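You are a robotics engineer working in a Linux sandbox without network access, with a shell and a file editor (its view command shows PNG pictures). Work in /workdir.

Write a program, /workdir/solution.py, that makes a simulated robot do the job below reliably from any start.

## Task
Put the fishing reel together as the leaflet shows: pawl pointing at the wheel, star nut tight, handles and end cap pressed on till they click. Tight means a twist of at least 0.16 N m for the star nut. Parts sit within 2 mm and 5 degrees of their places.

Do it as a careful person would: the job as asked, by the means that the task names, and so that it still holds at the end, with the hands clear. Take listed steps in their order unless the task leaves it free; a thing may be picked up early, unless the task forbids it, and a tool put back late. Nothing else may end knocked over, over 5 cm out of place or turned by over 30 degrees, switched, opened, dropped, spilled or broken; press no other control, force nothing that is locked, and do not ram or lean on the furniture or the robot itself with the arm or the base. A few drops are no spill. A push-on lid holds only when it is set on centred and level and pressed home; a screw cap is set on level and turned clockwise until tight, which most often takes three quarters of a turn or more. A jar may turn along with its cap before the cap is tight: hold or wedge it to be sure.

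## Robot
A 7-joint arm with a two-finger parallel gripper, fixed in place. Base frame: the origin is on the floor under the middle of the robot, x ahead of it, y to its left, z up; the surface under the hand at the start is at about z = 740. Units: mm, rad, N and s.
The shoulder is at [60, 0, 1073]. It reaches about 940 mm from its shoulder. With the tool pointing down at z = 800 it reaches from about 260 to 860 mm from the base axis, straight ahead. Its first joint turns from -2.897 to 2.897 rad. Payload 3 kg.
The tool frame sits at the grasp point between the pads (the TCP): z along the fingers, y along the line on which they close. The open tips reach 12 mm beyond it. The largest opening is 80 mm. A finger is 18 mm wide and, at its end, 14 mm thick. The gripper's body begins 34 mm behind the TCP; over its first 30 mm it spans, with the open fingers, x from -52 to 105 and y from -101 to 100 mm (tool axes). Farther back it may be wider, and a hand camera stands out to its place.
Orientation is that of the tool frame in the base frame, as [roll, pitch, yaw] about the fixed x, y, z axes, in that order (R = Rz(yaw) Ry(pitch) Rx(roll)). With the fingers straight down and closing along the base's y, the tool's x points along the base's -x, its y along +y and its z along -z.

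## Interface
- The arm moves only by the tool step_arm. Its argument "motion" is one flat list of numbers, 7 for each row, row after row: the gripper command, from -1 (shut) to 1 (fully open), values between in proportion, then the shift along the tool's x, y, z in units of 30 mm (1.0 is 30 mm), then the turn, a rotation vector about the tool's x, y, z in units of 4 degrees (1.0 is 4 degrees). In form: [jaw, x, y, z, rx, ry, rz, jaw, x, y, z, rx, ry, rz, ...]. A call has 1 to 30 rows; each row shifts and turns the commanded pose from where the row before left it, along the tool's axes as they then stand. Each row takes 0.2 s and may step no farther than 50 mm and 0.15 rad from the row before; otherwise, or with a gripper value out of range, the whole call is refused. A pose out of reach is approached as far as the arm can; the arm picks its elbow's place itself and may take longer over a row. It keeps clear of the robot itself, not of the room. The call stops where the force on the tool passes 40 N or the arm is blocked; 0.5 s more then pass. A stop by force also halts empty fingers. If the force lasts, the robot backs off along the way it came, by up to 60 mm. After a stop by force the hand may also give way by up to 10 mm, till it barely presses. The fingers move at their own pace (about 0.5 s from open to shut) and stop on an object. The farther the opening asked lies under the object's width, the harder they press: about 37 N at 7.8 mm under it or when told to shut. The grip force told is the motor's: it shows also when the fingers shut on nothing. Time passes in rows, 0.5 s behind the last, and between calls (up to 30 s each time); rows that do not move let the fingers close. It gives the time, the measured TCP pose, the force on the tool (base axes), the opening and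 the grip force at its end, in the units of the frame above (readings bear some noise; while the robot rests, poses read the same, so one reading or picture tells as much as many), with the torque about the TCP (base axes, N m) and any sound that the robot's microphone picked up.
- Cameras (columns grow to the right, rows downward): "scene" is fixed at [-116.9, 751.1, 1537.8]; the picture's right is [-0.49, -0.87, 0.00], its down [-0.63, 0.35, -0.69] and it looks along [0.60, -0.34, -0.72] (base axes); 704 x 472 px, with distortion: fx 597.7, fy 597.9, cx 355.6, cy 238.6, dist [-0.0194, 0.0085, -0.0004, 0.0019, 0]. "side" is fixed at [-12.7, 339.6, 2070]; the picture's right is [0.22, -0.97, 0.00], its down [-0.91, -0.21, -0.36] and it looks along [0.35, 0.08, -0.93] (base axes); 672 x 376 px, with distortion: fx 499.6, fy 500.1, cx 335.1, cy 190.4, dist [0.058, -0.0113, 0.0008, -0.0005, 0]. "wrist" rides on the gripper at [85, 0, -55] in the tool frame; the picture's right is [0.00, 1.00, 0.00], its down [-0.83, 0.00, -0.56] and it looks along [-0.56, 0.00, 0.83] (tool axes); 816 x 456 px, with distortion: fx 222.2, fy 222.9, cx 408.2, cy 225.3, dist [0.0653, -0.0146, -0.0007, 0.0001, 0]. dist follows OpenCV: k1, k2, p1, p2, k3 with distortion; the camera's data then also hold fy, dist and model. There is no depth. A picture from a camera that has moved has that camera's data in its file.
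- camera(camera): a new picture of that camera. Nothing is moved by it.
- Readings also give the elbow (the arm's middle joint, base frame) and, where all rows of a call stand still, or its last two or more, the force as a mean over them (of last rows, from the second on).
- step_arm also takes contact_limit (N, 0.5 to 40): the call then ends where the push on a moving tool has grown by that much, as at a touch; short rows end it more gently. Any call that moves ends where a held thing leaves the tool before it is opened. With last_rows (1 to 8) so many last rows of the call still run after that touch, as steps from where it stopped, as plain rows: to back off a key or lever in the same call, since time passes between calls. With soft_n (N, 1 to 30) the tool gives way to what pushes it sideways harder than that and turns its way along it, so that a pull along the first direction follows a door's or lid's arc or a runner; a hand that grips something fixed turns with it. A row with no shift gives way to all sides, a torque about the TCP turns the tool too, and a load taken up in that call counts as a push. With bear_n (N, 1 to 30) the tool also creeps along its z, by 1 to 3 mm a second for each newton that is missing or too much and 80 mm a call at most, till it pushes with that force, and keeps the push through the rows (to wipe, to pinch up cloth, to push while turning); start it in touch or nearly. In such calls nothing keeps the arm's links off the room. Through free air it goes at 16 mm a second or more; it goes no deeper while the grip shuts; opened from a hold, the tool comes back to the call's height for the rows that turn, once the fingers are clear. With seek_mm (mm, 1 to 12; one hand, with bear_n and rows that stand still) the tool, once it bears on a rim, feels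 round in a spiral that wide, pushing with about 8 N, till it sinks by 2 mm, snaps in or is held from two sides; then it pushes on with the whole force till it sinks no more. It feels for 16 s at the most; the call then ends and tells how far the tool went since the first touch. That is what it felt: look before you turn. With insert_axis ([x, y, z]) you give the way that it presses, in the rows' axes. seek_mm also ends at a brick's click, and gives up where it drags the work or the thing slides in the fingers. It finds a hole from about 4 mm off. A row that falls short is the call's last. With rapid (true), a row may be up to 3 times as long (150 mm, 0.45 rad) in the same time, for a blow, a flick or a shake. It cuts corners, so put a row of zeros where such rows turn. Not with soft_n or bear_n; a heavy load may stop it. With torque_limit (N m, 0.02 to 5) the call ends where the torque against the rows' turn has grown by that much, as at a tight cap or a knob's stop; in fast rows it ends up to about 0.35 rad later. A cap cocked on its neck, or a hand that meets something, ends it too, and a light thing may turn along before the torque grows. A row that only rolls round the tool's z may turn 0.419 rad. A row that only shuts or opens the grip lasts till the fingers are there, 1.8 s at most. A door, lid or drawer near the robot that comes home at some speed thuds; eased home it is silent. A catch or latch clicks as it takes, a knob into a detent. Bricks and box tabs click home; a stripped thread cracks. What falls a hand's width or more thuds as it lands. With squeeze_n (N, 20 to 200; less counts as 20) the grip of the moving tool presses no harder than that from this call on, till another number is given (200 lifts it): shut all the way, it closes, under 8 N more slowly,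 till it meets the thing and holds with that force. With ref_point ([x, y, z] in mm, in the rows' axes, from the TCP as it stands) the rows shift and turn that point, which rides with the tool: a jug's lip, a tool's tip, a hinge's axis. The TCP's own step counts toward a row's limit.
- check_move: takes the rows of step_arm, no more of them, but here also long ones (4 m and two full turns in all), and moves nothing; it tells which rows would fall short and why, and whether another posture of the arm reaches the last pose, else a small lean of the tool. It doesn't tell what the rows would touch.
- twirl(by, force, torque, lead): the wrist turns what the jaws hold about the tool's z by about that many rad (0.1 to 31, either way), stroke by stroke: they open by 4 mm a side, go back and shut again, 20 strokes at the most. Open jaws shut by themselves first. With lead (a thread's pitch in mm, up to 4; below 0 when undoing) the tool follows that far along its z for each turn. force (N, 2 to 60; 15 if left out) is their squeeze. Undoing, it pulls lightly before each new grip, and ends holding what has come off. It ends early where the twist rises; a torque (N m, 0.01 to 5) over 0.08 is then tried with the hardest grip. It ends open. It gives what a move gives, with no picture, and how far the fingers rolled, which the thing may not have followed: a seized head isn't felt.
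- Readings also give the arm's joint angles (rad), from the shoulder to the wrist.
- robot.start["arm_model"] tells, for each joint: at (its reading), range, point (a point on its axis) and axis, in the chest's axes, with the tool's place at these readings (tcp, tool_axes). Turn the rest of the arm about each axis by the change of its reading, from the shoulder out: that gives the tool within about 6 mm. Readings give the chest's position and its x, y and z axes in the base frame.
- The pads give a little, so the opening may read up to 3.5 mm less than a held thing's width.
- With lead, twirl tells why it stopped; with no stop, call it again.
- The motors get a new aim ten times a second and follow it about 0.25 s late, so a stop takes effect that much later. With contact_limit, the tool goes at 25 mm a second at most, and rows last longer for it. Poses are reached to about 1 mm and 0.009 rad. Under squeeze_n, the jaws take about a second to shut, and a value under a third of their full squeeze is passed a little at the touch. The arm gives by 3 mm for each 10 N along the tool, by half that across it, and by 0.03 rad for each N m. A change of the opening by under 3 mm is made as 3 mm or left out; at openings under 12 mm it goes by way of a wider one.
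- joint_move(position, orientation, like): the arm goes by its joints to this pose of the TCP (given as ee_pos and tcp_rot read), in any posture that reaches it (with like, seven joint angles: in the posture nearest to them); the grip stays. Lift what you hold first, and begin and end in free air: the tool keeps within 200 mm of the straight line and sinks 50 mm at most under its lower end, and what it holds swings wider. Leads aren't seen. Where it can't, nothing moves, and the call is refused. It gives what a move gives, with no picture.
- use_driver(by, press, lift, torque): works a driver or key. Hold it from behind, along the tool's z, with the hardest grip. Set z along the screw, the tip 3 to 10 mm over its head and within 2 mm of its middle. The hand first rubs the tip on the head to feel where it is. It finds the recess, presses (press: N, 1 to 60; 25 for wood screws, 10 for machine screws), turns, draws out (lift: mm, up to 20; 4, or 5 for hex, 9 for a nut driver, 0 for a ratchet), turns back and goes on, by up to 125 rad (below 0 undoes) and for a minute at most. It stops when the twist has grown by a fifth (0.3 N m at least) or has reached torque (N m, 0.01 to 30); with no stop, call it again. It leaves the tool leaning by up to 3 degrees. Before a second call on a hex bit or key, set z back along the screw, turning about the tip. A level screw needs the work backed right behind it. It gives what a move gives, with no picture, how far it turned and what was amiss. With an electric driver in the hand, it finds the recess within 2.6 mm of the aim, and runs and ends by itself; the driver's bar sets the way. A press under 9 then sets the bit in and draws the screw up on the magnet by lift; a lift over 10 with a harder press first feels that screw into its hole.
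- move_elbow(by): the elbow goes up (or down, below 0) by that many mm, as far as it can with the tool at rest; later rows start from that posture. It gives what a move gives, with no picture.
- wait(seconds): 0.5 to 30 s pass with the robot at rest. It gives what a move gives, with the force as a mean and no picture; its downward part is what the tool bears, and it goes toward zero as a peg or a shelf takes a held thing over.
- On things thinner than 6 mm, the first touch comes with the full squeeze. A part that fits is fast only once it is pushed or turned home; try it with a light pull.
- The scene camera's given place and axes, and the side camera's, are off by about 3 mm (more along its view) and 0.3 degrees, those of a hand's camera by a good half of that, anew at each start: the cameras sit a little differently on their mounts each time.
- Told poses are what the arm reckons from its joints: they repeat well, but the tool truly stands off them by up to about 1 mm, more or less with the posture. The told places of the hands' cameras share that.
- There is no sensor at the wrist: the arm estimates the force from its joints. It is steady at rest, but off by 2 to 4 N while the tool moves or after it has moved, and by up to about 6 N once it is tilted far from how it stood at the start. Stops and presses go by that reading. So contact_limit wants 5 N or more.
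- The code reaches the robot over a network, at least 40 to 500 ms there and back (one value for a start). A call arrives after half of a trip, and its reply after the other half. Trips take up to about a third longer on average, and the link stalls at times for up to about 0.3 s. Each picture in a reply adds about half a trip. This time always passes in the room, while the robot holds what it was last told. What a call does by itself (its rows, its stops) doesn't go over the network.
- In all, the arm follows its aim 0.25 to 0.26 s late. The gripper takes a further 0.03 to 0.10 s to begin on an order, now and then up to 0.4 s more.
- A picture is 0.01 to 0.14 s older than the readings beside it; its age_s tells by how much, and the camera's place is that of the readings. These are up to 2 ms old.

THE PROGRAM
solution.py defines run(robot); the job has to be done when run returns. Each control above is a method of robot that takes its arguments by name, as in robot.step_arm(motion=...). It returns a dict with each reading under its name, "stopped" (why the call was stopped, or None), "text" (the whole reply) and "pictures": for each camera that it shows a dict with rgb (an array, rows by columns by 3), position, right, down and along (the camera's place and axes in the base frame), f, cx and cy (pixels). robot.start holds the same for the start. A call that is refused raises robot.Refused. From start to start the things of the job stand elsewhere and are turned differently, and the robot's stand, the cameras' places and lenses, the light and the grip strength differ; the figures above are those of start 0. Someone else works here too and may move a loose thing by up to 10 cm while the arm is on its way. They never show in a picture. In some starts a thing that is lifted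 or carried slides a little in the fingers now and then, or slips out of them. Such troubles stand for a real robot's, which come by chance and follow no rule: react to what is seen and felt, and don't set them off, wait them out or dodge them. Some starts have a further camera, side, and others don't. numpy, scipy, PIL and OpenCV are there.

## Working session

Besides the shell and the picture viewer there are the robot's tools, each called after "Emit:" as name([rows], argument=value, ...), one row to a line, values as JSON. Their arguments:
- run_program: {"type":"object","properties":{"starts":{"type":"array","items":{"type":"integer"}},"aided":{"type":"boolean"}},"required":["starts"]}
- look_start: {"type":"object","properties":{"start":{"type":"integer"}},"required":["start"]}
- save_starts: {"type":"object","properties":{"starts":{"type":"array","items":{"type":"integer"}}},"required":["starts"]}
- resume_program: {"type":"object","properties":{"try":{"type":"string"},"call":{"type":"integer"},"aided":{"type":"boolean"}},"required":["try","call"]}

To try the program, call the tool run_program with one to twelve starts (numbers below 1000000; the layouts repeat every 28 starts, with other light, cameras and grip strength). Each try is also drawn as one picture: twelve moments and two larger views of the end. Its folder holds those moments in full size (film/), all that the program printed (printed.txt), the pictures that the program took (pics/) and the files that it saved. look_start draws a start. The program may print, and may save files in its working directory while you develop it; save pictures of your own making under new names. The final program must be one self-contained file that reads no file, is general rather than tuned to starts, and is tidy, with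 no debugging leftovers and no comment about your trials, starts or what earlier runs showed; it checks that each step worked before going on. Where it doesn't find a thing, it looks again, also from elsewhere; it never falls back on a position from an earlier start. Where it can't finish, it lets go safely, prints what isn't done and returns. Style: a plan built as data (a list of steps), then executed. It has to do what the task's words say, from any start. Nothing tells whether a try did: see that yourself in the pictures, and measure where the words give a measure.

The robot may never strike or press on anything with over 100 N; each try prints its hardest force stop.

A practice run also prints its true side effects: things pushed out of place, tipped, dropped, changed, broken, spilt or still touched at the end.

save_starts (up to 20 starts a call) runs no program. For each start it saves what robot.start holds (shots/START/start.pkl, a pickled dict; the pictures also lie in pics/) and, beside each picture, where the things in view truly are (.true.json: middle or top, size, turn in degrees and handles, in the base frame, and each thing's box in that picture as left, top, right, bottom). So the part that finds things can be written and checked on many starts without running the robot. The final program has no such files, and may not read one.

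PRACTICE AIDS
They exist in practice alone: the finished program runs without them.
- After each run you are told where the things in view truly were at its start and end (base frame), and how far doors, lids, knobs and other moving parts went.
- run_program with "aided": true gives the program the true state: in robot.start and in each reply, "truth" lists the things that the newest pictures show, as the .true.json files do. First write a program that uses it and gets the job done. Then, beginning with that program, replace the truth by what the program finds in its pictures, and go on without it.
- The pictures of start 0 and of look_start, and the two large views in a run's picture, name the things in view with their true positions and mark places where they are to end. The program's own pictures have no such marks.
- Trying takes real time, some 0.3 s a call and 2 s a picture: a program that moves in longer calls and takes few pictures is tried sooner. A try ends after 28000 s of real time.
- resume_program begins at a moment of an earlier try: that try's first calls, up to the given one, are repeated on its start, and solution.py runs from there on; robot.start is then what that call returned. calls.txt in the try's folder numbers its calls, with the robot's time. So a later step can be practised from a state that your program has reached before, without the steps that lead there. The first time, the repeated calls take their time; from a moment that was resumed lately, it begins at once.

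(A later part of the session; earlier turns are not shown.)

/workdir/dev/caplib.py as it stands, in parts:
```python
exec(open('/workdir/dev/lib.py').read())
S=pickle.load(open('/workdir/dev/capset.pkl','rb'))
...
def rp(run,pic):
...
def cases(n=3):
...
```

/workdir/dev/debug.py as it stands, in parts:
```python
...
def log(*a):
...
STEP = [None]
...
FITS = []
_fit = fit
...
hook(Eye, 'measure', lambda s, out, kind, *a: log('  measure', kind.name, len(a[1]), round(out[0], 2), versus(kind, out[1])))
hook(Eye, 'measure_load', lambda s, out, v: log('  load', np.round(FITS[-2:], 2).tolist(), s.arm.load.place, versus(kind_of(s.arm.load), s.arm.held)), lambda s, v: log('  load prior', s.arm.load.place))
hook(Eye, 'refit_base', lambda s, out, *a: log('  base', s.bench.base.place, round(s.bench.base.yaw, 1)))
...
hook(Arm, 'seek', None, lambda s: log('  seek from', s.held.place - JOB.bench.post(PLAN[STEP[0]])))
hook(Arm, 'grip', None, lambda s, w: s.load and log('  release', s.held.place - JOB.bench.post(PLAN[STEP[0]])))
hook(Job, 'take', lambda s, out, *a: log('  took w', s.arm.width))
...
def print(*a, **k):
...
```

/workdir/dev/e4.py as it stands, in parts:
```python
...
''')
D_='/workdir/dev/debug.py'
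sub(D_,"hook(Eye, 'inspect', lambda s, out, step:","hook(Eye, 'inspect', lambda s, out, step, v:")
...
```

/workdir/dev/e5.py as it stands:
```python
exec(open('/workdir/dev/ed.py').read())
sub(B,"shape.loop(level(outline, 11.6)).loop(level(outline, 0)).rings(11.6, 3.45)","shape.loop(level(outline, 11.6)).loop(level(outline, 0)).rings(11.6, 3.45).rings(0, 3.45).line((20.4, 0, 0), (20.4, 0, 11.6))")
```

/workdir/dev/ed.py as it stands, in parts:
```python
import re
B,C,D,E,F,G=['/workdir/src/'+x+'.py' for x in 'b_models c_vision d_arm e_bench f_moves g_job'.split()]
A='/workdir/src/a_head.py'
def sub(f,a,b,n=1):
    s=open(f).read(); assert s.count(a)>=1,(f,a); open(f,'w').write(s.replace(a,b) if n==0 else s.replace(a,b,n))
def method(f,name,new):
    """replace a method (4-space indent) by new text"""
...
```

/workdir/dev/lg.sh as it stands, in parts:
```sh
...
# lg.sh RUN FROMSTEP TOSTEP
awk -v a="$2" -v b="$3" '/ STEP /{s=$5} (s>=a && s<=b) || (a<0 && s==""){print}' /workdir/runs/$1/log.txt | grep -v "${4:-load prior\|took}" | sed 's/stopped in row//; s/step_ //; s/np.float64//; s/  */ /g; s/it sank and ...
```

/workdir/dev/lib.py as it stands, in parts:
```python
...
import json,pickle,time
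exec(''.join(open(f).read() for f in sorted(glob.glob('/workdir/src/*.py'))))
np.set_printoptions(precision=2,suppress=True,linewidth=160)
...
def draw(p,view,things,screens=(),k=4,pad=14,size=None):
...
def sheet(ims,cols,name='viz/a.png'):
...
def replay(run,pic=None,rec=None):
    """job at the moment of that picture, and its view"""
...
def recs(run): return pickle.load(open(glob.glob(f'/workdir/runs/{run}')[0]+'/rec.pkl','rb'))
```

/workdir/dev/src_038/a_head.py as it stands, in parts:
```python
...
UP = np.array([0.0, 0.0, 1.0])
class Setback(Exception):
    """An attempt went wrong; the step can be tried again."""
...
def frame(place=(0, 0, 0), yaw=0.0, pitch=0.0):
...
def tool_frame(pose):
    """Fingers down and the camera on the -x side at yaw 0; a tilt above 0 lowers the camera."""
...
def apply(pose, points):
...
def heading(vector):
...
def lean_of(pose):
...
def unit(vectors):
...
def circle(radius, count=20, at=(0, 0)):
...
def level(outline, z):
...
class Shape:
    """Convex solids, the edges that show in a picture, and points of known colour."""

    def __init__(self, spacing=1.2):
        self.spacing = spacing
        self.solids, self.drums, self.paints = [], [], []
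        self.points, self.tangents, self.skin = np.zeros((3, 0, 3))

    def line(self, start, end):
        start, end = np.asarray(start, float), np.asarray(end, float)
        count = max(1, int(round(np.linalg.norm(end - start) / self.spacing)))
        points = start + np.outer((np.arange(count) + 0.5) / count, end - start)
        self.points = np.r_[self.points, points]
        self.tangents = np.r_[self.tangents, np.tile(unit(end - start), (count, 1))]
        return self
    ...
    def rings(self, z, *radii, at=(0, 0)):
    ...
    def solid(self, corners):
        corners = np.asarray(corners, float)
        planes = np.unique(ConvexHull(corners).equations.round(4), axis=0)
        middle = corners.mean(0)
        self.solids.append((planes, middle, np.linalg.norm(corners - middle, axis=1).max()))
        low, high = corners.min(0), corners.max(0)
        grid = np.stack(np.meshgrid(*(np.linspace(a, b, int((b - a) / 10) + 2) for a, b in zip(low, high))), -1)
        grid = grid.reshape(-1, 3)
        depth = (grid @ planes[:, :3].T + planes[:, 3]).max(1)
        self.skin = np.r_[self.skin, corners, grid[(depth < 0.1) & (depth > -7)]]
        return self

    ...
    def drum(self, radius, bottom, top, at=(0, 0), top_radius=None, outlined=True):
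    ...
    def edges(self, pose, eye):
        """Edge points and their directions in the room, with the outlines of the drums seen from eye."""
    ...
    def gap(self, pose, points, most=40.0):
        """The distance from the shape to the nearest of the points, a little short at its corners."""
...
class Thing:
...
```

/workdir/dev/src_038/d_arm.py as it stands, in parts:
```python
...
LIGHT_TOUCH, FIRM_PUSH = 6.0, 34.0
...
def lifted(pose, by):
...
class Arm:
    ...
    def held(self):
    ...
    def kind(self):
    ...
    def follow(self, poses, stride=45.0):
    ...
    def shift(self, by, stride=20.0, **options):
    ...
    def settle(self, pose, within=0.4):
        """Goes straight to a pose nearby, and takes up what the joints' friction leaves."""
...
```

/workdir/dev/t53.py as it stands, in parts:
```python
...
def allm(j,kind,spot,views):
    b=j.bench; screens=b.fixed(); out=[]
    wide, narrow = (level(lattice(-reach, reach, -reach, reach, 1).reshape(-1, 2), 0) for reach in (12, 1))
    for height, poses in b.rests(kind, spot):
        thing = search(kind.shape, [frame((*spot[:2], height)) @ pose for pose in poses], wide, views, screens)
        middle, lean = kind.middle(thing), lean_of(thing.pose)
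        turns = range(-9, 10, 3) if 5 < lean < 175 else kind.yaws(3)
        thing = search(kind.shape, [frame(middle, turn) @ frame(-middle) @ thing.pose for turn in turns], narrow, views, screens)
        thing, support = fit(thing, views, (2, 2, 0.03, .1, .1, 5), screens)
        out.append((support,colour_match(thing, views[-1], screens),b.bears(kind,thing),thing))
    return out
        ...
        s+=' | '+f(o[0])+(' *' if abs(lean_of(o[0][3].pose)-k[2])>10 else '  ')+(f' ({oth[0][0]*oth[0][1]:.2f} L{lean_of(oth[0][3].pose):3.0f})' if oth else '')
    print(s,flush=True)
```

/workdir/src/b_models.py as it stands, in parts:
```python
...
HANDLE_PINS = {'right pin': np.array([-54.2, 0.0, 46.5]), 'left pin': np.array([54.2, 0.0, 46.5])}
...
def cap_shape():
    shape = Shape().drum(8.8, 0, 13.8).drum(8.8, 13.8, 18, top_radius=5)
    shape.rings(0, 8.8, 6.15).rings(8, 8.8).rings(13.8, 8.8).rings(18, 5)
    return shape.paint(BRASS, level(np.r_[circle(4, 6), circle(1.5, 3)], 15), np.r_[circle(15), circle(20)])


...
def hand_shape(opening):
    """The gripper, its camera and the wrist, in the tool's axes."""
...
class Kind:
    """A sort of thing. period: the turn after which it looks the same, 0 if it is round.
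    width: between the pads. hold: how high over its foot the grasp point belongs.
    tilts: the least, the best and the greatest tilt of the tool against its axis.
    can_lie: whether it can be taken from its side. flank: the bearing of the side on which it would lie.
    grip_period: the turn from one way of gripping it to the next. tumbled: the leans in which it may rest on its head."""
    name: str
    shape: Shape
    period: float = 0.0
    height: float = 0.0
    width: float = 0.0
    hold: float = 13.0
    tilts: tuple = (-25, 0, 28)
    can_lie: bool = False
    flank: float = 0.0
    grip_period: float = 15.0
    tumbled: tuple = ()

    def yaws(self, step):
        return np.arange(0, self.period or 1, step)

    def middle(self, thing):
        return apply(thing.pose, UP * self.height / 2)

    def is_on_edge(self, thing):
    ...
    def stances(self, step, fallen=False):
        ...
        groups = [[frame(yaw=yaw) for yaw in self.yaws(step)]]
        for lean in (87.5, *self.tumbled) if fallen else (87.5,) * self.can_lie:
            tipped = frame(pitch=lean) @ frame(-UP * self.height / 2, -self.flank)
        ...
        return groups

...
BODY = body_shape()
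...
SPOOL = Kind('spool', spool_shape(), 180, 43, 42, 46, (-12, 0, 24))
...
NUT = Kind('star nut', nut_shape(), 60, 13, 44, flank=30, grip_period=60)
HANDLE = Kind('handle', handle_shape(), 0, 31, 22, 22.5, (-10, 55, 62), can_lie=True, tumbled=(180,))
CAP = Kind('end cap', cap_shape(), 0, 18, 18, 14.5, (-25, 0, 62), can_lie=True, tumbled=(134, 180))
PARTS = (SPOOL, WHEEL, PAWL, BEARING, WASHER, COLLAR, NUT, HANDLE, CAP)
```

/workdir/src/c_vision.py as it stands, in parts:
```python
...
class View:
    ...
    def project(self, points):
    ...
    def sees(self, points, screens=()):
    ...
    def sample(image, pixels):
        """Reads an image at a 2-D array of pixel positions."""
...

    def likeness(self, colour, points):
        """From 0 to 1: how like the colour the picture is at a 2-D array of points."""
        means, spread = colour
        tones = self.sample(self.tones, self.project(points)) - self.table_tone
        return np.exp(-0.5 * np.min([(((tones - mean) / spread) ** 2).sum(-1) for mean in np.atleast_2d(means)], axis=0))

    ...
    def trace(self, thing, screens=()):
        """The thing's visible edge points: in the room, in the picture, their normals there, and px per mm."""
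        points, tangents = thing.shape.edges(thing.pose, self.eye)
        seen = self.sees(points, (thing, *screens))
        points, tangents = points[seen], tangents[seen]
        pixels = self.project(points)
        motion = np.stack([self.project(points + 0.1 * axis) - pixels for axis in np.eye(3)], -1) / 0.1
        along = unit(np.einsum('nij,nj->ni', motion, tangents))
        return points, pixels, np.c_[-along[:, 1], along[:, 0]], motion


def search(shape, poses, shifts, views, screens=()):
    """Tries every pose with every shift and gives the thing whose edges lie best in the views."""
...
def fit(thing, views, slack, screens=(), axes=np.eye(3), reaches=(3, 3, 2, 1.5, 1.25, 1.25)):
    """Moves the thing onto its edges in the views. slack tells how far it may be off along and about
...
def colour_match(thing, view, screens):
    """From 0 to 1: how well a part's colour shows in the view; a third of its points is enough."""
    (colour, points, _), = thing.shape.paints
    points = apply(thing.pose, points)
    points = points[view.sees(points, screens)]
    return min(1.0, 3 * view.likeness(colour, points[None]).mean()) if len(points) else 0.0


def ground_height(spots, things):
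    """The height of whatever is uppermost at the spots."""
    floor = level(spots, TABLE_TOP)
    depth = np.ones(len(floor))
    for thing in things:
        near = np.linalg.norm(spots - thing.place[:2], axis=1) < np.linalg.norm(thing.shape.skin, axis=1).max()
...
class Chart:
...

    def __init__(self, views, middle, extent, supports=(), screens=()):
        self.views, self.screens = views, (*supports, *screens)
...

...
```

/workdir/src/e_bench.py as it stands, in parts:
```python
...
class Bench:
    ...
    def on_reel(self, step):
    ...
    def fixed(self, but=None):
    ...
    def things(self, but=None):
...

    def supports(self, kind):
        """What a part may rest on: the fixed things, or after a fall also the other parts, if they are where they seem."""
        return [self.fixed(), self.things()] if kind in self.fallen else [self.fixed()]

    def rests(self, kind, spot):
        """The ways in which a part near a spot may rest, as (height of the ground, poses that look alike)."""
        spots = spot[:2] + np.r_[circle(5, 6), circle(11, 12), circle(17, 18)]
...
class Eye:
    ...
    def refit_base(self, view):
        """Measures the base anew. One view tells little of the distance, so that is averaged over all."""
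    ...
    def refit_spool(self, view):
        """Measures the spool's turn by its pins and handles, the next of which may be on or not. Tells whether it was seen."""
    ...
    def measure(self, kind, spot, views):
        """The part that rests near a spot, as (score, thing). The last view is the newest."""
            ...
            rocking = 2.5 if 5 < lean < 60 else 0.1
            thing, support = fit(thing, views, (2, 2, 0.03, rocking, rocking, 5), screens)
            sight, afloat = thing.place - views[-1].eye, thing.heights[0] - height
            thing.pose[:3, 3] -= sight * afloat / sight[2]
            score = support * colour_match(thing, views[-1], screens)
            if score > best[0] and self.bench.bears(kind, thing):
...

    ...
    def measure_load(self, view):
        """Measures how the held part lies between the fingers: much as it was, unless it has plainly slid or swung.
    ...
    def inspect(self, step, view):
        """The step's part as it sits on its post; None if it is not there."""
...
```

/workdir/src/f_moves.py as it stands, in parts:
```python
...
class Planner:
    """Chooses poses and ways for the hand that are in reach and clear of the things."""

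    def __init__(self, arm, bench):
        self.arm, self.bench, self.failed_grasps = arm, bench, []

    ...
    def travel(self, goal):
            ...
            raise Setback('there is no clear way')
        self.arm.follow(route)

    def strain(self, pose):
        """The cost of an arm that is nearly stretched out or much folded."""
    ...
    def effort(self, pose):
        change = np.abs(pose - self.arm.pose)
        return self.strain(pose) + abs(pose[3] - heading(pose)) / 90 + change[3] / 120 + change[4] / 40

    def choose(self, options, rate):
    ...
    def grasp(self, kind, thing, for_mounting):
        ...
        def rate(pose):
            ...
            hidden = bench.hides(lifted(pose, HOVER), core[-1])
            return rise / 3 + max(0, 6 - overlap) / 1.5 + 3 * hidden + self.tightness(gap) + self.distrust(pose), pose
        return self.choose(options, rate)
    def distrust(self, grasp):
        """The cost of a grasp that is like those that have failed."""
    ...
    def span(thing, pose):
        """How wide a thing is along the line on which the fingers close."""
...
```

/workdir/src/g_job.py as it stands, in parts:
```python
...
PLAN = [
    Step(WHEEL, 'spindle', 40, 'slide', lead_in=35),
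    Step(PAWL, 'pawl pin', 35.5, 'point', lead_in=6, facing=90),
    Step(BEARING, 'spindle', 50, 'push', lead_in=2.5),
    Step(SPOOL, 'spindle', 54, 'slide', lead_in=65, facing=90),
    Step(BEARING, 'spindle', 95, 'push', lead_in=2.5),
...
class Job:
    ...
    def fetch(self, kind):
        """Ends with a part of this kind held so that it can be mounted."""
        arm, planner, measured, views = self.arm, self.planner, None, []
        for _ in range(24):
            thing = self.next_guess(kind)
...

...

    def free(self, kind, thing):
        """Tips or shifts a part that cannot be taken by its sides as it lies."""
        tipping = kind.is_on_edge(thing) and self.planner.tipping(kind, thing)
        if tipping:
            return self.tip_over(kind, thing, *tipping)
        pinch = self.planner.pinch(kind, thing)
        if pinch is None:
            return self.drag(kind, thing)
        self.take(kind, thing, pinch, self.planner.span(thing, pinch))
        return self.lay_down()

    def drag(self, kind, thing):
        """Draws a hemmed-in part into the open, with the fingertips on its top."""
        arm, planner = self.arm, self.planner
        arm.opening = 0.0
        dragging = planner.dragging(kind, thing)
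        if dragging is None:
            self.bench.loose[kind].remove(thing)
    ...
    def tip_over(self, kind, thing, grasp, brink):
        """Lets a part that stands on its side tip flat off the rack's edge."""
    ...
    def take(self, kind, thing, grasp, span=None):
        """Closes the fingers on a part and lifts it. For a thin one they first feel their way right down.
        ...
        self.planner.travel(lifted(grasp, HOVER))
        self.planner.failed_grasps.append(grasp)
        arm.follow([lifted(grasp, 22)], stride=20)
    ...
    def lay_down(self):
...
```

```bash
cd /workdir && f() { sed 's/np.float64//; s/  */ /g; s/stopped in row//; s/the force on the tool passed its limit at/FORCE/; s/(the readings.*//' | cut -c1-120; }; awk '/STEP 1/{p=1} /STEP 2/{p=0} p' runs/042_start117/log.txt | grep -E "PRINT|plan (pinch|drag|grasp \[|park)|passed|took" | f | head -40; echo; awk '/STEP 2/{p=1} /STEP 3/{p=0} p' runs/042_start111/log.txt | grep -vE "measure end cap . 0.[012]" | f | head -30; grep "survey" runs/042_start111/log.txt | f
```

```text
 36 p10 62s plan grasp [737.8 16.7 754.5 -90. 0. ] (True,)
 37 p10 68s step_ [737.7 16.4 825.7] F [ 1.7 0.4 -0.7] w 28.9  17: FORCE 41 N 
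 37 p10 68s PRINT the arm was stopped on its way
 38 p10 68s plan grasp [737.8 16.7 754.5 -90. 0. ] (True,)
 39 p10 71s step_ [738.8 17.1 825.4] F [ 0.7 -0.2 -0.9] w 28.9  6: FORCE 57 N 
 39 p10 71s PRINT the arm was stopped on its way
 40 p10 71s plan grasp [737.8 16.7 754.5 -90. 0. ] (True,)
 41 p10 74s step_ [737.6 16.6 824.2] F [ 1.8 0.3 -0.7] w 28.9  6: FORCE 68 N 
 41 p10 74s PRINT the arm was stopped on its way
 42 p10 74s plan grasp [737.8 16.7 754.5 -90. 0. ] (True,)
 43 p10 78s step_ [738.1 16.4 825. ] F [0.7 1.7 0.4] w 28.9  7: FORCE 40 N 
 43 p10 78s PRINT the arm was stopped on its way
 44 p10 78s plan grasp [737.8 16.7 754.5 -90. 0. ] (True,)
 45 p10 81s step_ [739. 16.5 825. ] F [1. 1.7 0.3] w 28.9  6: FORCE 55 N 
 45 p10 81s PRINT the arm was stopped on its way
 46 p10 81s plan grasp [737.8 16.7 754.5 -90. 0. ] (True,)
 47 p10 84s step_ [738.1 16. 824.2] F [ 0.7 0. -0.1] w 28.9  6: FORCE 56 N 
 47 p10 84s PRINT the arm was stopped on its way
 48 p10 84s plan grasp [737.8 16.7 754.5 -90. 0. ] (True,)
 69 p17 124s plan pinch [644. 20.5 754. 60. 0. ] 
 74 p17 144s took w 21.1
 75 p17 144s plan parking [550. 50. 754.3 60. -3.1] 
 81 p17 153s plan grasp [549.1 55.3 757.8 97.7 -40.4] (True,)
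 93 p21 200s plan grasp [773.5 332.2 772.6 83.4 4. ] (False,)
 96 p22 218s plan pinch [770.1 389. 763.7 0. 28. ] 
100 p22 238s step_ [769.6 389.9 763. ] F [1.2 1. 2. ] w 8.0  1: FORCE 40 N 
101 p22 239s PRINT the fingers did not close on the end cap
117 p27 272s plan grasp [548.2 55.5 757.7 87.3 -37.5] (True,)
123 p29 290s plan grasp [723.9 250.6 762.9 -9.6 0. ] (False,)
138 p34 344s plan grasp [504.6 6.6 756.3 -0. -18. ] (True,)
144 p36 357s plan grasp [505.7 4.9 757.3 105. 28. ] (False,)
147 p37 374s plan grasp [718.8 240.4 762.9 0.2 0. ] (False,)
159 p41 423s plan grasp [500.6 9.7 757.7 148.7 -37.5] (True,)
171 p45 457s plan grasp [ 775.9 -128.2 796.3 -25.7 0. ] (False,)
174 p46 462s plan grasp [ 815.3 -130.3 755.5 -24.5 12. ] (False,)
177 p47 485s plan grasp [ 803.4 -126.7 759.5 -17.1 12. ] (False,)
179 p47 504s step_ [ 802.4 -126.9 797.8] F [0.5 1.2 0.3] w 29.1  2: FORCE 46 N 
179 p47 504s PRINT the arm was stopped on its way

 88 p24 245s STEP 2 end cap
 89 p24 245s plan grasp [ 713.6 -110.1 788.5 -30. 0. ] (True,)
 91 p25 250s measure end cap 1 0.64 [ 859.3 -174.3 749.2] lean 88 ERR [ 2.3 -0.3 0.2] tilt 90 dyaw -89
 91 p25 250s measure end cap 1 0.33 [ 769.1 -244.2 749.2] lean 87 ERR [-87.9 -70.2 0.2] tilt 90 dyaw 10
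 91 p25 250s plan grasp None (True,)
 91 p25 250s plan grasp None (False,)
 92 p25 250s plan pinch [ 859.3 -174.3 756.2 0. 28. ] 
 95 p25 263s step_ [ 859.5 -174.3 769.9] F [-2.1 -0.1 0.2] w 29.0  5: TOUCH 
 95 p25 263s PRINT the fingers landed on something beside the end cap
 95 p25 263s plan grasp None (True,)
 95 p25 263s plan grasp None (False,)
 96 p25 263s plan viewing [ 859.3 -174.3 824.2 0. 25. ] 
 98 p26 266s measure end cap 1 0.75 [ 860.3 -175.2 749.2] lean 88 ERR [ 3.3 -1.2 0.2] tilt 90 dyaw -93
 98 p26 266s plan grasp None (True,)
 98 p26 266s plan grasp None (False,)
 99 p26 266s plan pinch [ 860.3 -175.2 756.2 0. 28. ] 
102 p26 275s step_ [ 860. -175.2 769.9] F [-1.6 -1.2 -0.3] w 31.9  5: TOUCH 
102 p26 275s PRINT the fingers landed on something beside the end cap
102 p26 275s plan grasp None (True,)
102 p26 275s plan grasp None (False,)
103 p26 275s plan viewing [ 860.3 -175.2 824.2 0. 25. ] 
105 p27 278s measure end cap 1 0.63 [ 860.3 -175.5 749.2] lean 88 ERR [ 3.3 -1.5 0.2] tilt 90 dyaw -94
105 p27 278s plan grasp None (True,)
105 p27 278s plan grasp None (False,)
106 p27 278s plan pinch [ 860.3 -175.5 757.2 180. -42. ] 
109 p27 292s step_ [ 861. -176. 772.1] F [-1.9 -0.5 -0.2] w 31.9  4: TOUCH 
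109 p27 292s PRINT the fingers landed on something beside the end cap
109 p27 292s plan grasp None (True,)
109 p27 292s plan grasp None (False,)
110 p27 292s plan viewing [ 860.3 -175.5 824.2 0. 25. ] 
 20 p7 27s survey base [701.4 -30.5 740. ] 0.0 leaflet [168.2 17.1 0. ] {'spool': 1, ' wheel': 1, 'pawl': 1, 'earing': 2
```

```bash
cd /workdir && export OMP_NUM_THREADS=1 && cat > dev/t57.py <<'E'
exec(open('/workdir/dev/lib.py').read())
R=recs('042_start117'); r=[r for r in R if r['tag']=='look' and r['pic']==11][0]
j,v=replay('042_start117',rec=r); b=j.bench
print('base',b.base.place,b.base.yaw,'leaflet',b.leaflet.place,b.leaflet.yaw,'rack',b.rack.place)
for t in R[0]['truth']+r['truth']: print({k:t[k] for k in t if k in('name','centre','size','yaw')}) if 'leaf' in t['name'] or 'base' in t['name'] else 0
pose=np.array([737.8,16.7,825,-90,0]); tool=tool_frame(pose)
for t in b.things(): 
    c=apply(t.pose,t.shape.skin); g=min(BODY.gap(tool,c),hand_shape(29).gap(tool,c))
    if g<40: print(t.place,g)
ims=[]
for pic in (3,5,6,7):
    jj,vv=replay('042_start117',pic); im=vv.p['rgb'].copy()
    for q in vv.trace(b.leaflet)[1]: cv2.circle(im,(int(q[0]),int(q[1])),1,(255,0,255),-1)
    ims.append(cv2.resize(im[::-1,::-1],None,fx=.75,fy=.75))
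sheet(ims,2)
E
python3 dev/t57.py; sed -n 34,40p runs/042_start117/calls.txt | cut -c1-200
```

```text
base [750.01 120.05 740.  ] 0.06886345832429774 leaflet [901.74  34.   740.  ] 2.1791001301237984 rack [789.09 339.88 740.  ]
{'name': 'reel leaflet', 'centre': [1000.0, 38.0, 873.0], 'size': [420.0, 193.0, 265.0], 'yaw': -88.0}
[750.01 120.05 740.  ] -1.6967055584102937
34 62.1 s wait
35 62.3 s camera
36 63.5 s check_move
37 67.7 s step_arm
38 69.0 s check_move
39 71.0 s step_arm
40 72.2 s check_move
```

View /workdir/viz/a.png

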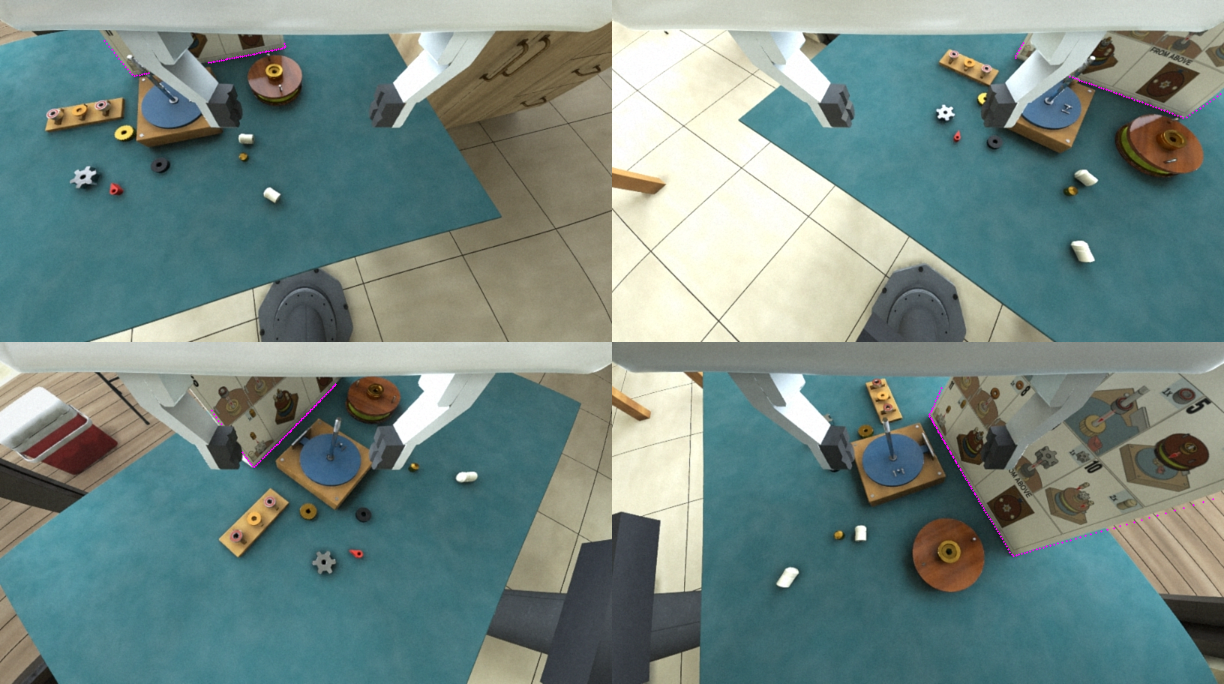

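```bash
cd /workdir && export OMP_NUM_THREADS=1 && cp -r src dev/src_042b && python3 - <<'E'
exec(open('/workdir/dev/ed.py').read())
sub(A,"np.linspace(a, b, int((b - a) / 10) + 2) for a, b in zip(low, high)","np.linspace(a, b, 2 * int((b - a) / 20) + 3) for a, b in zip(low, high)")
sub(A,'''    """Convex solids, the edges that show in a picture, and points of known colour."""

    def __init__(self, spacing=1.2):
        self.spacing = spacing
''','''    """Convex solids, the edges that show in a picture, and points of known colour.
    mouth: the radius of a blind hole in its foot, which shows dark."""

    def __init__(self, spacing=1.2, mouth=0.0):
        self.spacing, self.mouth = spacing, mouth
''')
sub(B,"shape = Shape().drum(8.8, 0, 13.8)","shape = Shape(mouth=6.15).drum(8.8, 0, 13.8)")
sub(B,"shape.rings(0, 8.8, 6.15)","shape.rings(0, 8.8, shape.mouth)")
sub(C,'''        """The thing's visible edge points: in the room, in the picture, their normals there, and px per mm."""
        points, tangents = thing.shape.edges(thing.pose, self.eye)
        seen = self.sees(points, (thing, *screens))
        points, tangents = points[seen], tangents[seen]
        pixels = self.project(points)
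''','''        """The thing's visible edge points: in the room, in the picture, their normals there, and px per mm.
        Points that fall together in the picture count once."""
        points, tangents = thing.shape.edges(thing.pose, self.eye)
        seen = np.flatnonzero(self.sees(points, (thing, *screens)))
        cells = np.round(self.project(points[seen]) / self.focal * np.linalg.norm(thing.place - self.eye))
        seen = seen[np.unique(cells @ [1, 1j], return_index=True)[1]]
        points, tangents = points[seen], tangents[seen]
        pixels = self.project(points)
''')
sub(C,'''    """From 0 to 1: how well a part's colour shows in the view; a third of its points is enough."""
    (colour, points, _), = thing.shape.paints
    points = apply(thing.pose, points)
    points = points[view.sees(points, screens)]
    return min(1.0, 3 * view.likeness(colour, points[None]).mean()) if len(points) else 0.0
''','''    """From 0 to 1: how well a part's colour shows in the view; a third of its points is enough.
    A mouth that faces the camera has to be dark."""
    (colour, points, _), = thing.shape.paints
    points = apply(thing.pose, points)
    points = points[view.sees(points, screens)]
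    match = min(1.0, 3 * view.likeness(colour, points[None]).mean()) if len(points) else 0.0
    if thing.shape.mouth and thing.pose[:3, 2] @ unit(thing.place - view.eye) > 0.3:
        mouth = apply(thing.pose, level(circle(0.55 * thing.shape.mouth), 0))
        brightness = np.median(view.tones_at(mouth[None])[..., 2])
        match *= np.interp(brightness, (-1.2, -0.7), (1, 0.6))
    return match
''')
sub(C,'''    def likeness(self, colour, points):
        """From 0 to 1: how like the colour the picture is at a 2-D array of points."""
        means, spread = colour
        tones = self.sample(self.tones, self.project(points)) - self.table_tone
''','''    def tones_at(self, points):
        return self.sample(self.tones, self.project(points)) - self.table_tone

    def likeness(self, colour, points):
        """From 0 to 1: how like the colour the picture is at a 2-D array of points."""
        (means, spread), tones = colour, self.tones_at(points)
''')
# lying leans
sub(B,"for lean in (87.5, *self.tumbled) if fallen else (87.5,) * self.can_lie:","for lean in self.leans if fallen else self.leans[:self.can_lie]:")
sub(B,"tumbled: tuple = ()","leans: tuple = (87.5,)")
sub(B,"tumbled: the leans in which it may rest on its head.","leans: in which it may rest, on its side or its head.")
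sub(B,"tumbled=(180,)","leans=(87.5, 180)")
sub(B,"tumbled=(134, 180)","leans=(90, 134, 180)")
sub(E,"score = support * colour_match(thing, views[-1], screens)","score = support * np.mean([colour_match(thing, view, screens) for view in views])")
method(E,'supports','''    def supports(self, kind):
        """What a part may rest on: the fixed things, or after a fall also the spool and the other parts, if they are where they seem."""
        others = [thing for other, things in self.loose.items() if other is not kind for thing in things]
        spool = [thing for thing in others if thing.shape is SPOOL.shape][:1]
        return [self.fixed() + spool, self.fixed() + others] if kind in self.fallen else [self.fixed()]
''')
E
python3 - <<'E'
s=open('/workdir/dev/t53.py').read()
s=s.replace("colour_match(thing, views[-1], screens)","np.mean([colour_match(thing, v, screens) for v in views])").replace("    print(s,flush=True)","    print(s,flush=True) if '* ' in s else OK.append(s)").replace("rng=np","OK=[]; rng=np")
s+='''
  import re
  print(len(OK),'right'); print('1 view',sorted(x.split('| ')[1][:4] for x in OK)); print('2 views',sorted(x.split('| ')[2][:4] for x in OK if x.count('|')>1))
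'''
open('/workdir/dev/t53.py','w').write(s)
E
time python3 dev/t53.py | tr -d "'"
```

```text
109 p 11 t 90 | 0.39*1.00 L  0 e3 * (0.34 L 90) | 0.54*1.00 L 90 e1   (0.32 L  0)
109 p 25 t157 | 0.31*1.00 L134 e6 * (0.29 L 90)
109 p 26 t161 | 0.32*1.00 L 90 e9 * (0.29 L 90) | 0.47*0.76 L134 e3 * (0.34 L134)
109 p438 t 90 | 0.88*1.00 L  0 e17 * (0.69 L180) | 0.23*0.84 L  0 e13 * (0.12 L134)
112 p 21 t 90 | 0.35*1.00 L  0 e1 * (0.34 L 90) | 0.48*1.00 L 90 e1   (0.37 L  0)
117 p 82 t 90 | 0.39*1.00 L  0 e2 * (0.38 L 90) | 0.50*1.00 L 90 e2   (0.33 L  0)
109 p 50 t180 | 0.38*1.00 L 90 e5 * (0.13 L 90) | 0.62*0.54 L180 e1   (0.22 L 90)
49 right
1 view [0.39, 0.39, 0.40, 0.40, 0.41, 0.41, 0.42, 0.44, 0.44, 0.44, 0.46, 0.46, 0.47, 0.47, 0.47, 0.47, 0.48, 0.48, 0.49, 0.49, 0.50, 0.50, 0.50, 0.51, 0.51, 0.52, 0.52, 0.53, 0.55, 0.56, 0.57, 0.57, 0.57, 0.58, 0.60, 0.61, 0.62, 0.64, 0.67, 0.67, 0.69, 0.72, 0.72, 0.73, 0.73, 0.76, 0.78, 0.78, 0.83]
2 views [0.28, 0.33, 0.34, 0.34, 0.35, 0.35, 0.37, 0.39, 0.42, 0.43, 0.44, 0.45, 0.45, 0.46, 0.47, 0.47, 0.47, 0.49, 0.49, 0.49, 0.51, 0.51, 0.51, 0.52, 0.52, 0.53, 0.53, 0.53, 0.56, 0.57, 0.59, 0.60, 0.60, 0.60, 0.64, 0.66, 0.67]
real	1m25.542s
user	1m25.292s
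sys	0m0.191s
```

```bash
cd /workdir && export OMP_NUM_THREADS=1 && python3 - <<'E'
exec(open('/workdir/dev/ed.py').read())
sub(E,'''            thing, support = fit(thing, views, (2, 2, 0.03, rocking, rocking, 5), screens)
''','''            fits = [fit(thing, [view], (2, 2, 0.03, rocking, rocking, 5), screens) for view in views]
            score = np.mean([support * colour_match(fitted, view, screens) for (fitted, support), view in zip(fits, views)])
            thing = fits[-1][0]
''')
sub(E,"            score = support * np.mean([colour_match(thing, view, screens) for view in views])\n","")
E
cat > dev/t58.py <<'E'
exec(open('/workdir/dev/caplib.py').read())
import re
if sys.argv[1]=='pos':
  rng=np.random.default_rng(0); A=[]
  for k,L in cases(2):
    if len(L)<2: continue
    j=L[1][1]; j.bench.fallen={CAP}
    s,t=j.eye.measure(CAP,np.array(k[1])+np.r_[rng.uniform(-4,4,2),0],[l[2] for l in L])
    if t is None or abs(lean_of(t.pose)-k[2])>10 or s<.4: print(k[0][-3:],L[0][0][1],k[2],round(s,2),t and (round(lean_of(t.pose)),(CAP.middle(t)-k[1]).round()))
    else: A.append(round(s,2))
  print(np.sort(A))
else:
  seen=[]
  for d in sorted(glob.glob('/workdir/runs/042_*')):
    run=d.split('/')[-1]; n=0
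    for l in open(d+'/log.txt'):
        m=re.search(r'p(\d+) \d+s +measure end cap 2 ([\d.]+) \[([^\]]+)\]',l)
        if not m or float(m[2])<.38: continue
        pic=int(m[1]); c=np.array(m[3].split(),float); j,v=rp(run,pic); T=j.r['truth']
        if any(t['name'].endswith('cap') and np.linalg.norm(t['centre']-c)<25 for t in T) or any(r==run and np.linalg.norm(c-q)<15 for r,q in seen) or not T: continue
        seen.append((run,c)); v0=rp(run,pic-1)[1]; j.bench.fallen={CAP}
        s1,t1=j.eye.measure(CAP,c,[v0]); s,t=j.eye.measure(CAP,c,[v0,v])
        near=min(T,key=lambda t:np.linalg.norm((t['centre']-c)[:2])-.3*max(t['size'][:2]))
        if s>.3: print(run[-3:],pic,c.round(),m[2],'->',round(s1,2),round(s,2),t and round(lean_of(t.pose)),near['name'][-8:],round(np.linalg.norm((near['centre']-c)[:2])),flush=True)
        else: n+=1
    print(run,n,'gone')
E
(python3 dev/t58.py pos > /tmp/pos.txt &  python3 dev/t58.py neg > /tmp/neg.txt; wait); cat /tmp/pos.txt /tmp/neg.txt | sed 's/np.float64//g'
```

```text
109 26 161 0.4 (134, array([ 3., -1., -0.]))
109 438 90 0.16 (90, array([13., -8., -0.]))
117 68 90 0.39 (90, array([-0., -1., -0.]))
109 50 180 0.35 (180, array([-0.,  0.,  0.]))
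[0.41 0.41 0.43 0.43 0.44 0.44 0.46 0.46 0.46 0.47 0.47 0.47 0.48 0.49 0.49 0.49 0.5  0.5  0.51 0.51 0.52 0.52 0.53 0.53 0.54 0.55 0.55 0.55 0.55 0.56 0.56
 0.58 0.59 0.59 0.59 0.59 0.63 0.68 0.72]
108 50 [ 535. -363.  750.] 0.44 -> 0.26 0.35 134 ck wheel 7
108 131 [ 647. -299.  757.] 0.41 -> 0.0 0.45 90  bearing 22
042_start108 3 gone
109 77 [686. 195. 757.] 0.47 -> 0.5 0.34 134 g washer 6
109 85 [ 659. -286.  750.] 0.47 -> 0.07 0.38 90 en spool 23
109 457 [ 677. -318.  750.] 0.43 -> 0.17 0.4 134 en spool 62
042_start109 10 gone
042_start111 1 gone
042_start112 1 gone
117 21 [774. 338. 764.] 0.47 -> 0.0 0.36 0 g washer 16
117 45 [ 772. -126.  793.] 0.49 -> 0.43 0.4 90 en spool 11
117 72 [ 793. -127.  750.] 0.41 -> 0.45 0.33 134 en spool 10
042_start117 2 gone
118 40 [768. 334. 749.] 0.54 -> 0.15 0.3 134 en spool 43
118 90 [469. 670. 757.] 0.4 -> 0.34 0.31 134 g washer 8
042_start118 4 gone
```

```bash
cd /workdir && export OMP_NUM_THREADS=1 && python3 - <<'E'
exec(open('/workdir/dev/ed.py').read())
sub(F,"self.arm, self.bench, self.failed_grasps = arm, bench, []","self.arm, self.bench, self.failed = arm, bench, []")
sub(F,'''    """Chooses poses and ways for the hand that are in reach and clear of the things."""''','''    """Chooses poses and ways for the hand that are in reach and clear of the things.
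    failed: the poses that came to nothing since a part was last taken; those like them are shunned."""''')
sub(F,'''        self.arm.follow(route)
''','''        self.failed.append(goal)
        self.arm.follow(route)
        self.failed.pop()
''')
sub(F,'''        return self.strain(pose) + abs(pose[3] - heading(pose)) / 90 + change[3] / 120 + change[4] / 40
''','''        distrust = 4 * sum(np.abs(np.delete(pose - failed, 2)).max() < 20 for failed in self.failed)
        return self.strain(pose) + abs(pose[3] - heading(pose)) / 90 + change[3] / 120 + change[4] / 40 + distrust
''')
sub(F," + self.distrust(pose), pose",", pose",0)
method(F,'distrust','')
sub(G,"self.planner.failed_grasps","self.planner.failed",0)
method(G,'free','''    def free(self, kind, thing):
        """Tips or shifts a part that cannot be taken by its sides as it lies."""
        planner = self.planner
        tipping = kind.is_on_edge(thing) and planner.tipping(kind, thing)
        if tipping:
            return self.tip_over(kind, thing, *tipping)
        pinch = planner.pinch(kind, thing)
        self.arm.opening = 0.0
        dragging = (pinch is None or len(planner.failed) > 1) and planner.dragging(kind, thing)
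        if dragging:
            return self.drag(kind, thing, *dragging)
        if pinch is None:
            self.bench.loose[kind].remove(thing)
            raise Setback(f'the {kind.name} is out of reach')
        self.take(kind, thing, pinch, planner.span(thing, pinch))
        return self.lay_down()
''')
method(G,'drag','''    def drag(self, kind, thing, pose, way):
        """Draws a hemmed-in part into the open, with the fingertips on its top."""
        arm = self.arm
        self.planner.travel(lifted(pose, 8))
        arm.settle(lifted(pose, 6))
        arm.shift(-9 * UP, stride=1, contact_limit=LIGHT_TOUCH)
        arm.draw(way)
        arm.shift(UP * 30)
        self.bench.loose[kind][0] = Thing(kind.shape, frame(way) @ thing.pose)
''')
sub(G,'''        """Ends with a part of this kind held so that it can be mounted."""
        arm, planner, measured, views = self.arm, self.planner, None, []
''','''        """Ends with a part of this kind held so that it can be mounted. Where grasps keep failing, it is sought afresh."""
        arm, planner, measured, views = self.arm, self.planner, None, []
        if len(planner.failed) % 3 == 2:
            self.bench.loose[kind] = []
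''')
s=open('/workdir/dev/debug.py').read()
s=s.replace("lambda s, w: s.load and log(","lambda s, w: s.load and (JOB.bench.spool_step or PLAN[STEP[0]].post not in HANDLE_PINS) and log(")
open('/workdir/dev/debug.py','w').write(s)
s=open('/workdir/dev/lib.py').read()
s=s.replace("glob.glob('/workdir/src/*.py')","glob.glob(__import__('os').environ.get('SRC','/workdir/src')+'/*.py')")
open('/workdir/dev/lib.py','w').write(s)
E
cat > dev/t59.py <<'E'
exec(open('/workdir/dev/lib.py').read())
import re
out={}; FITS=[]; _fit=fit
def fit(*a,**k):
    o=_fit(*a,**k); FITS.append(o[1]); return o
for d in sorted(glob.glob('/workdir/runs/037_*'))[::int(sys.argv[2])]:
    run=d.split('/')[-1]; R={r['pic']:r for r in recs(run) if r['tag']=='look'}; done=set()
    for l in open(d+'/log.txt'):
        m=re.search(r'p(\d+) \d+s +(measure|load prior|inspect|spool) (.*)',l)
        if not m or (m[1],m[2]) in done or int(m[1]) not in R: continue
        done.add((m[1],m[2])); j,v=replay(run,rec=R[int(m[1])]); b=j.bench; key=(run,int(m[1]),m[2])
        if m[2]=='measure':
            k=[k for k in PARTS if m[3].startswith(k.name)][0]
            if not b.loose[k]: continue
            s,t=j.eye.measure(k,k.middle(b.loose[k][0]),[v]); out[key]=(k.name,s,t and t.pose)
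        elif m[2]=='load prior':
            j.eye.measure_load(v); out[key]=(j.arm.kind.name,FITS[-2],j.arm.held.pose); j.eye.refit_base(v); out[(run,int(m[1]),'base')]=('base',FITS[-1],b.base.pose)
        elif m[2]=='inspect':
            t=j.eye.inspect(j.step,v); out[key]=(j.step.part.name,FITS[-1],t and t.pose)
        else:
            j.eye.refit_base(v); j.eye.refit_spool(v); out[key]=('spool',max(FITS[-2:]),b.on_reel(b.spool_step).pose)
pickle.dump(out,open(sys.argv[1],'wb'))
E
cat > dev/t60.py <<'E'
import pickle,numpy as np,sys
a,b=(pickle.load(open(f,'rb')) for f in sys.argv[1:3]); G={}
for k in a:
    if k in b: G.setdefault((k[2],a[k][0]),[]).append((k,a[k],b[k]))
for g,L in sorted(G.items()):
    sa,sb=np.array([[x[1][1],x[2][1]] for x in L]).T; ok=[x for x in L if x[1][2] is not None and x[2][2] is not None]
    d=np.array([np.linalg.norm(x[1][2][:3,3]-x[2][2][:3,3]) for x in ok]); y=np.array([np.degrees(np.arccos(np.clip(x[1][2][:3,0]@x[2][2][:3,0],-1,1))) for x in ok])
    print(f'{g[0][:7]:7} {g[1][-7:]:7} n{len(L):3} sup {np.median(sa):.2f}>{np.median(sb):.2f} min {sa.min():.2f}>{sb.min():.2f} d {np.median(d):.2f}/{d.max():.2f} yaw {np.median(y):.1f}/{y.max():.1f}',[(x[0][0][-3:],x[0][1],x[2][2] is not None) for x in L if (x[1][2] is None)!=(x[2][2] is None)] or '')
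E
time (SRC=/workdir/dev/src_042b python3 dev/t59.py /tmp/old.pkl 2 & python3 dev/t59.py /tmp/new.pkl 2; wait); python3 dev/t60.py /tmp/old.pkl /tmp/new.pkl
```

```text
base    base    n132 sup 0.67>0.67 min 0.26>0.26 d 0.00/0.21 yaw 0.0/0.5 
inspect bearing n 13 sup 0.91>0.90 min 0.15>0.14 d 0.01/0.08 yaw 0.0/0.0 
inspect k wheel n  6 sup 0.63>0.63 min 0.57>0.57 d 0.01/0.26 yaw 0.0/0.5 
inspect collar  n  6 sup 0.75>0.74 min 0.68>0.66 d 0.06/0.11 yaw 0.0/0.1 
inspect end cap n 12 sup 0.76>0.75 min 0.54>0.57 d 0.06/0.18 yaw 0.0/0.1 
inspect handle  n 24 sup 0.63>0.65 min 0.35>0.43 d 0.04/0.31 yaw 0.1/0.5 
inspect pawl    n 11 sup 0.73>0.73 min 0.27>0.25 d 0.05/0.35 yaw 0.2/0.6 
inspect spool   n  7 sup 0.68>0.70 min 0.10>0.11 d 0.01/0.07 yaw 0.0/15.4 
inspect tar nut n 12 sup 0.88>0.87 min 0.76>0.75 d 0.01/0.03 yaw 0.0/0.0 
inspect washer  n  6 sup 0.71>0.72 min 0.56>0.53 d 0.01/0.04 yaw 0.0/0.1 
load pr bearing n 24 sup 0.79>0.79 min 0.66>0.66 d 0.01/0.07 yaw 0.0/0.1 
load pr k wheel n 12 sup 0.63>0.63 min 0.59>0.59 d 0.02/0.05 yaw 0.0/0.0 
load pr collar  n 12 sup 0.68>0.70 min 0.57>0.55 d 0.03/0.08 yaw 0.0/0.2 
load pr end cap n 12 sup 0.63>0.64 min 0.59>0.59 d 0.05/0.09 yaw 0.1/0.1 
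load pr handle  n 24 sup 0.48>0.53 min 0.34>0.36 d 0.04/0.30 yaw 0.1/0.9 
load pr pawl    n 12 sup 0.56>0.56 min 0.42>0.42 d 0.03/0.40 yaw 0.1/1.1 
load pr spool   n 12 sup 0.66>0.66 min 0.46>0.47 d 0.01/0.05 yaw 0.0/0.5 
load pr tar nut n 12 sup 0.85>0.84 min 0.78>0.79 d 0.03/0.08 yaw 0.0/0.0 
load pr washer  n 12 sup 0.60>0.59 min 0.45>0.46 d 0.04/0.52 yaw 0.0/0.5 
measure bearing n 10 sup 0.79>0.79 min 0.00>0.00 d 0.00/10.75 yaw 0.0/101.7 
measure handle  n 17 sup 0.00>0.00 min 0.00>0.00 d 0.03/2.77 yaw 0.0/0.4 
spool   spool   n 32 sup 0.80>0.79 min 0.55>0.55 d 0.00/0.00 yaw 0.0/0.1 
real	1m42.705s
user	3m21.320s
sys	0m0.438s
```

```bash
cd /workdir && export OMP_NUM_THREADS=1 && python3 - <<'E'
s=open('/workdir/dev/t59.py').read()
s=s.replace("            if not b.loose[k]: continue\n","            q=re.search(r'\\[([^\\]]+)\\]',m[3])\n            if not q: continue\n").replace("k.middle(b.loose[k][0])","np.array(q[1].split(),float)+[3,-2,0]")
s=s.replace("        if not m or","        if m and len(sys.argv)>3 and m[2]!=sys.argv[3]: continue\n        if not m or")
open('/workdir/dev/t59.py','w').write(s)
E
time (SRC=/workdir/dev/src_042b python3 dev/t59.py /tmp/old.pkl 1 measure & python3 dev/t59.py /tmp/new.pkl 1 measure; wait); python3 dev/t60.py /tmp/old.pkl /tmp/new.pkl
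```

```text
measure bearing n 33 sup 0.93>0.92 min 0.57>0.56 d 0.00/0.02 yaw 0.0/1.5 
measure k wheel n 14 sup 0.63>0.64 min 0.00>0.00 d 0.02/0.10 yaw 0.0/0.0 
measure collar  n 12 sup 0.83>0.85 min 0.70>0.71 d 0.01/0.03 yaw 0.0/0.0 
measure end cap n 12 sup 0.78>0.78 min 0.66>0.68 d 0.02/0.07 yaw 0.0/0.0 
measure handle  n 34 sup 0.69>0.71 min 0.06>0.06 d 0.07/0.25 yaw 0.0/0.0 
measure pawl    n 19 sup 0.83>0.81 min 0.63>0.65 d 0.01/0.05 yaw 0.0/0.3 
measure spool   n 14 sup 0.81>0.83 min 0.48>0.48 d 0.00/0.04 yaw 0.0/180.0 
measure tar nut n 12 sup 0.95>0.95 min 0.94>0.93 d 0.00/0.01 yaw 0.0/0.1 
measure washer  n 15 sup 0.83>0.82 min 0.41>0.40 d 0.01/0.07 yaw 0.0/2.3 
real	1m13.791s
user	2m26.017s
sys	0m0.256s
```

```bash
cd /workdir && cat dev/build.sh && dev/build.sh dev/debug.py && python3 -c "import ast;ast.parse(open('solution.py').read())"
```

```text
#!/bin/bash
cd /workdir; cat src/*.py "$@" > solution.py; python3 -m py_compile solution.py && wc -l solution.py
1911 solution.py
```

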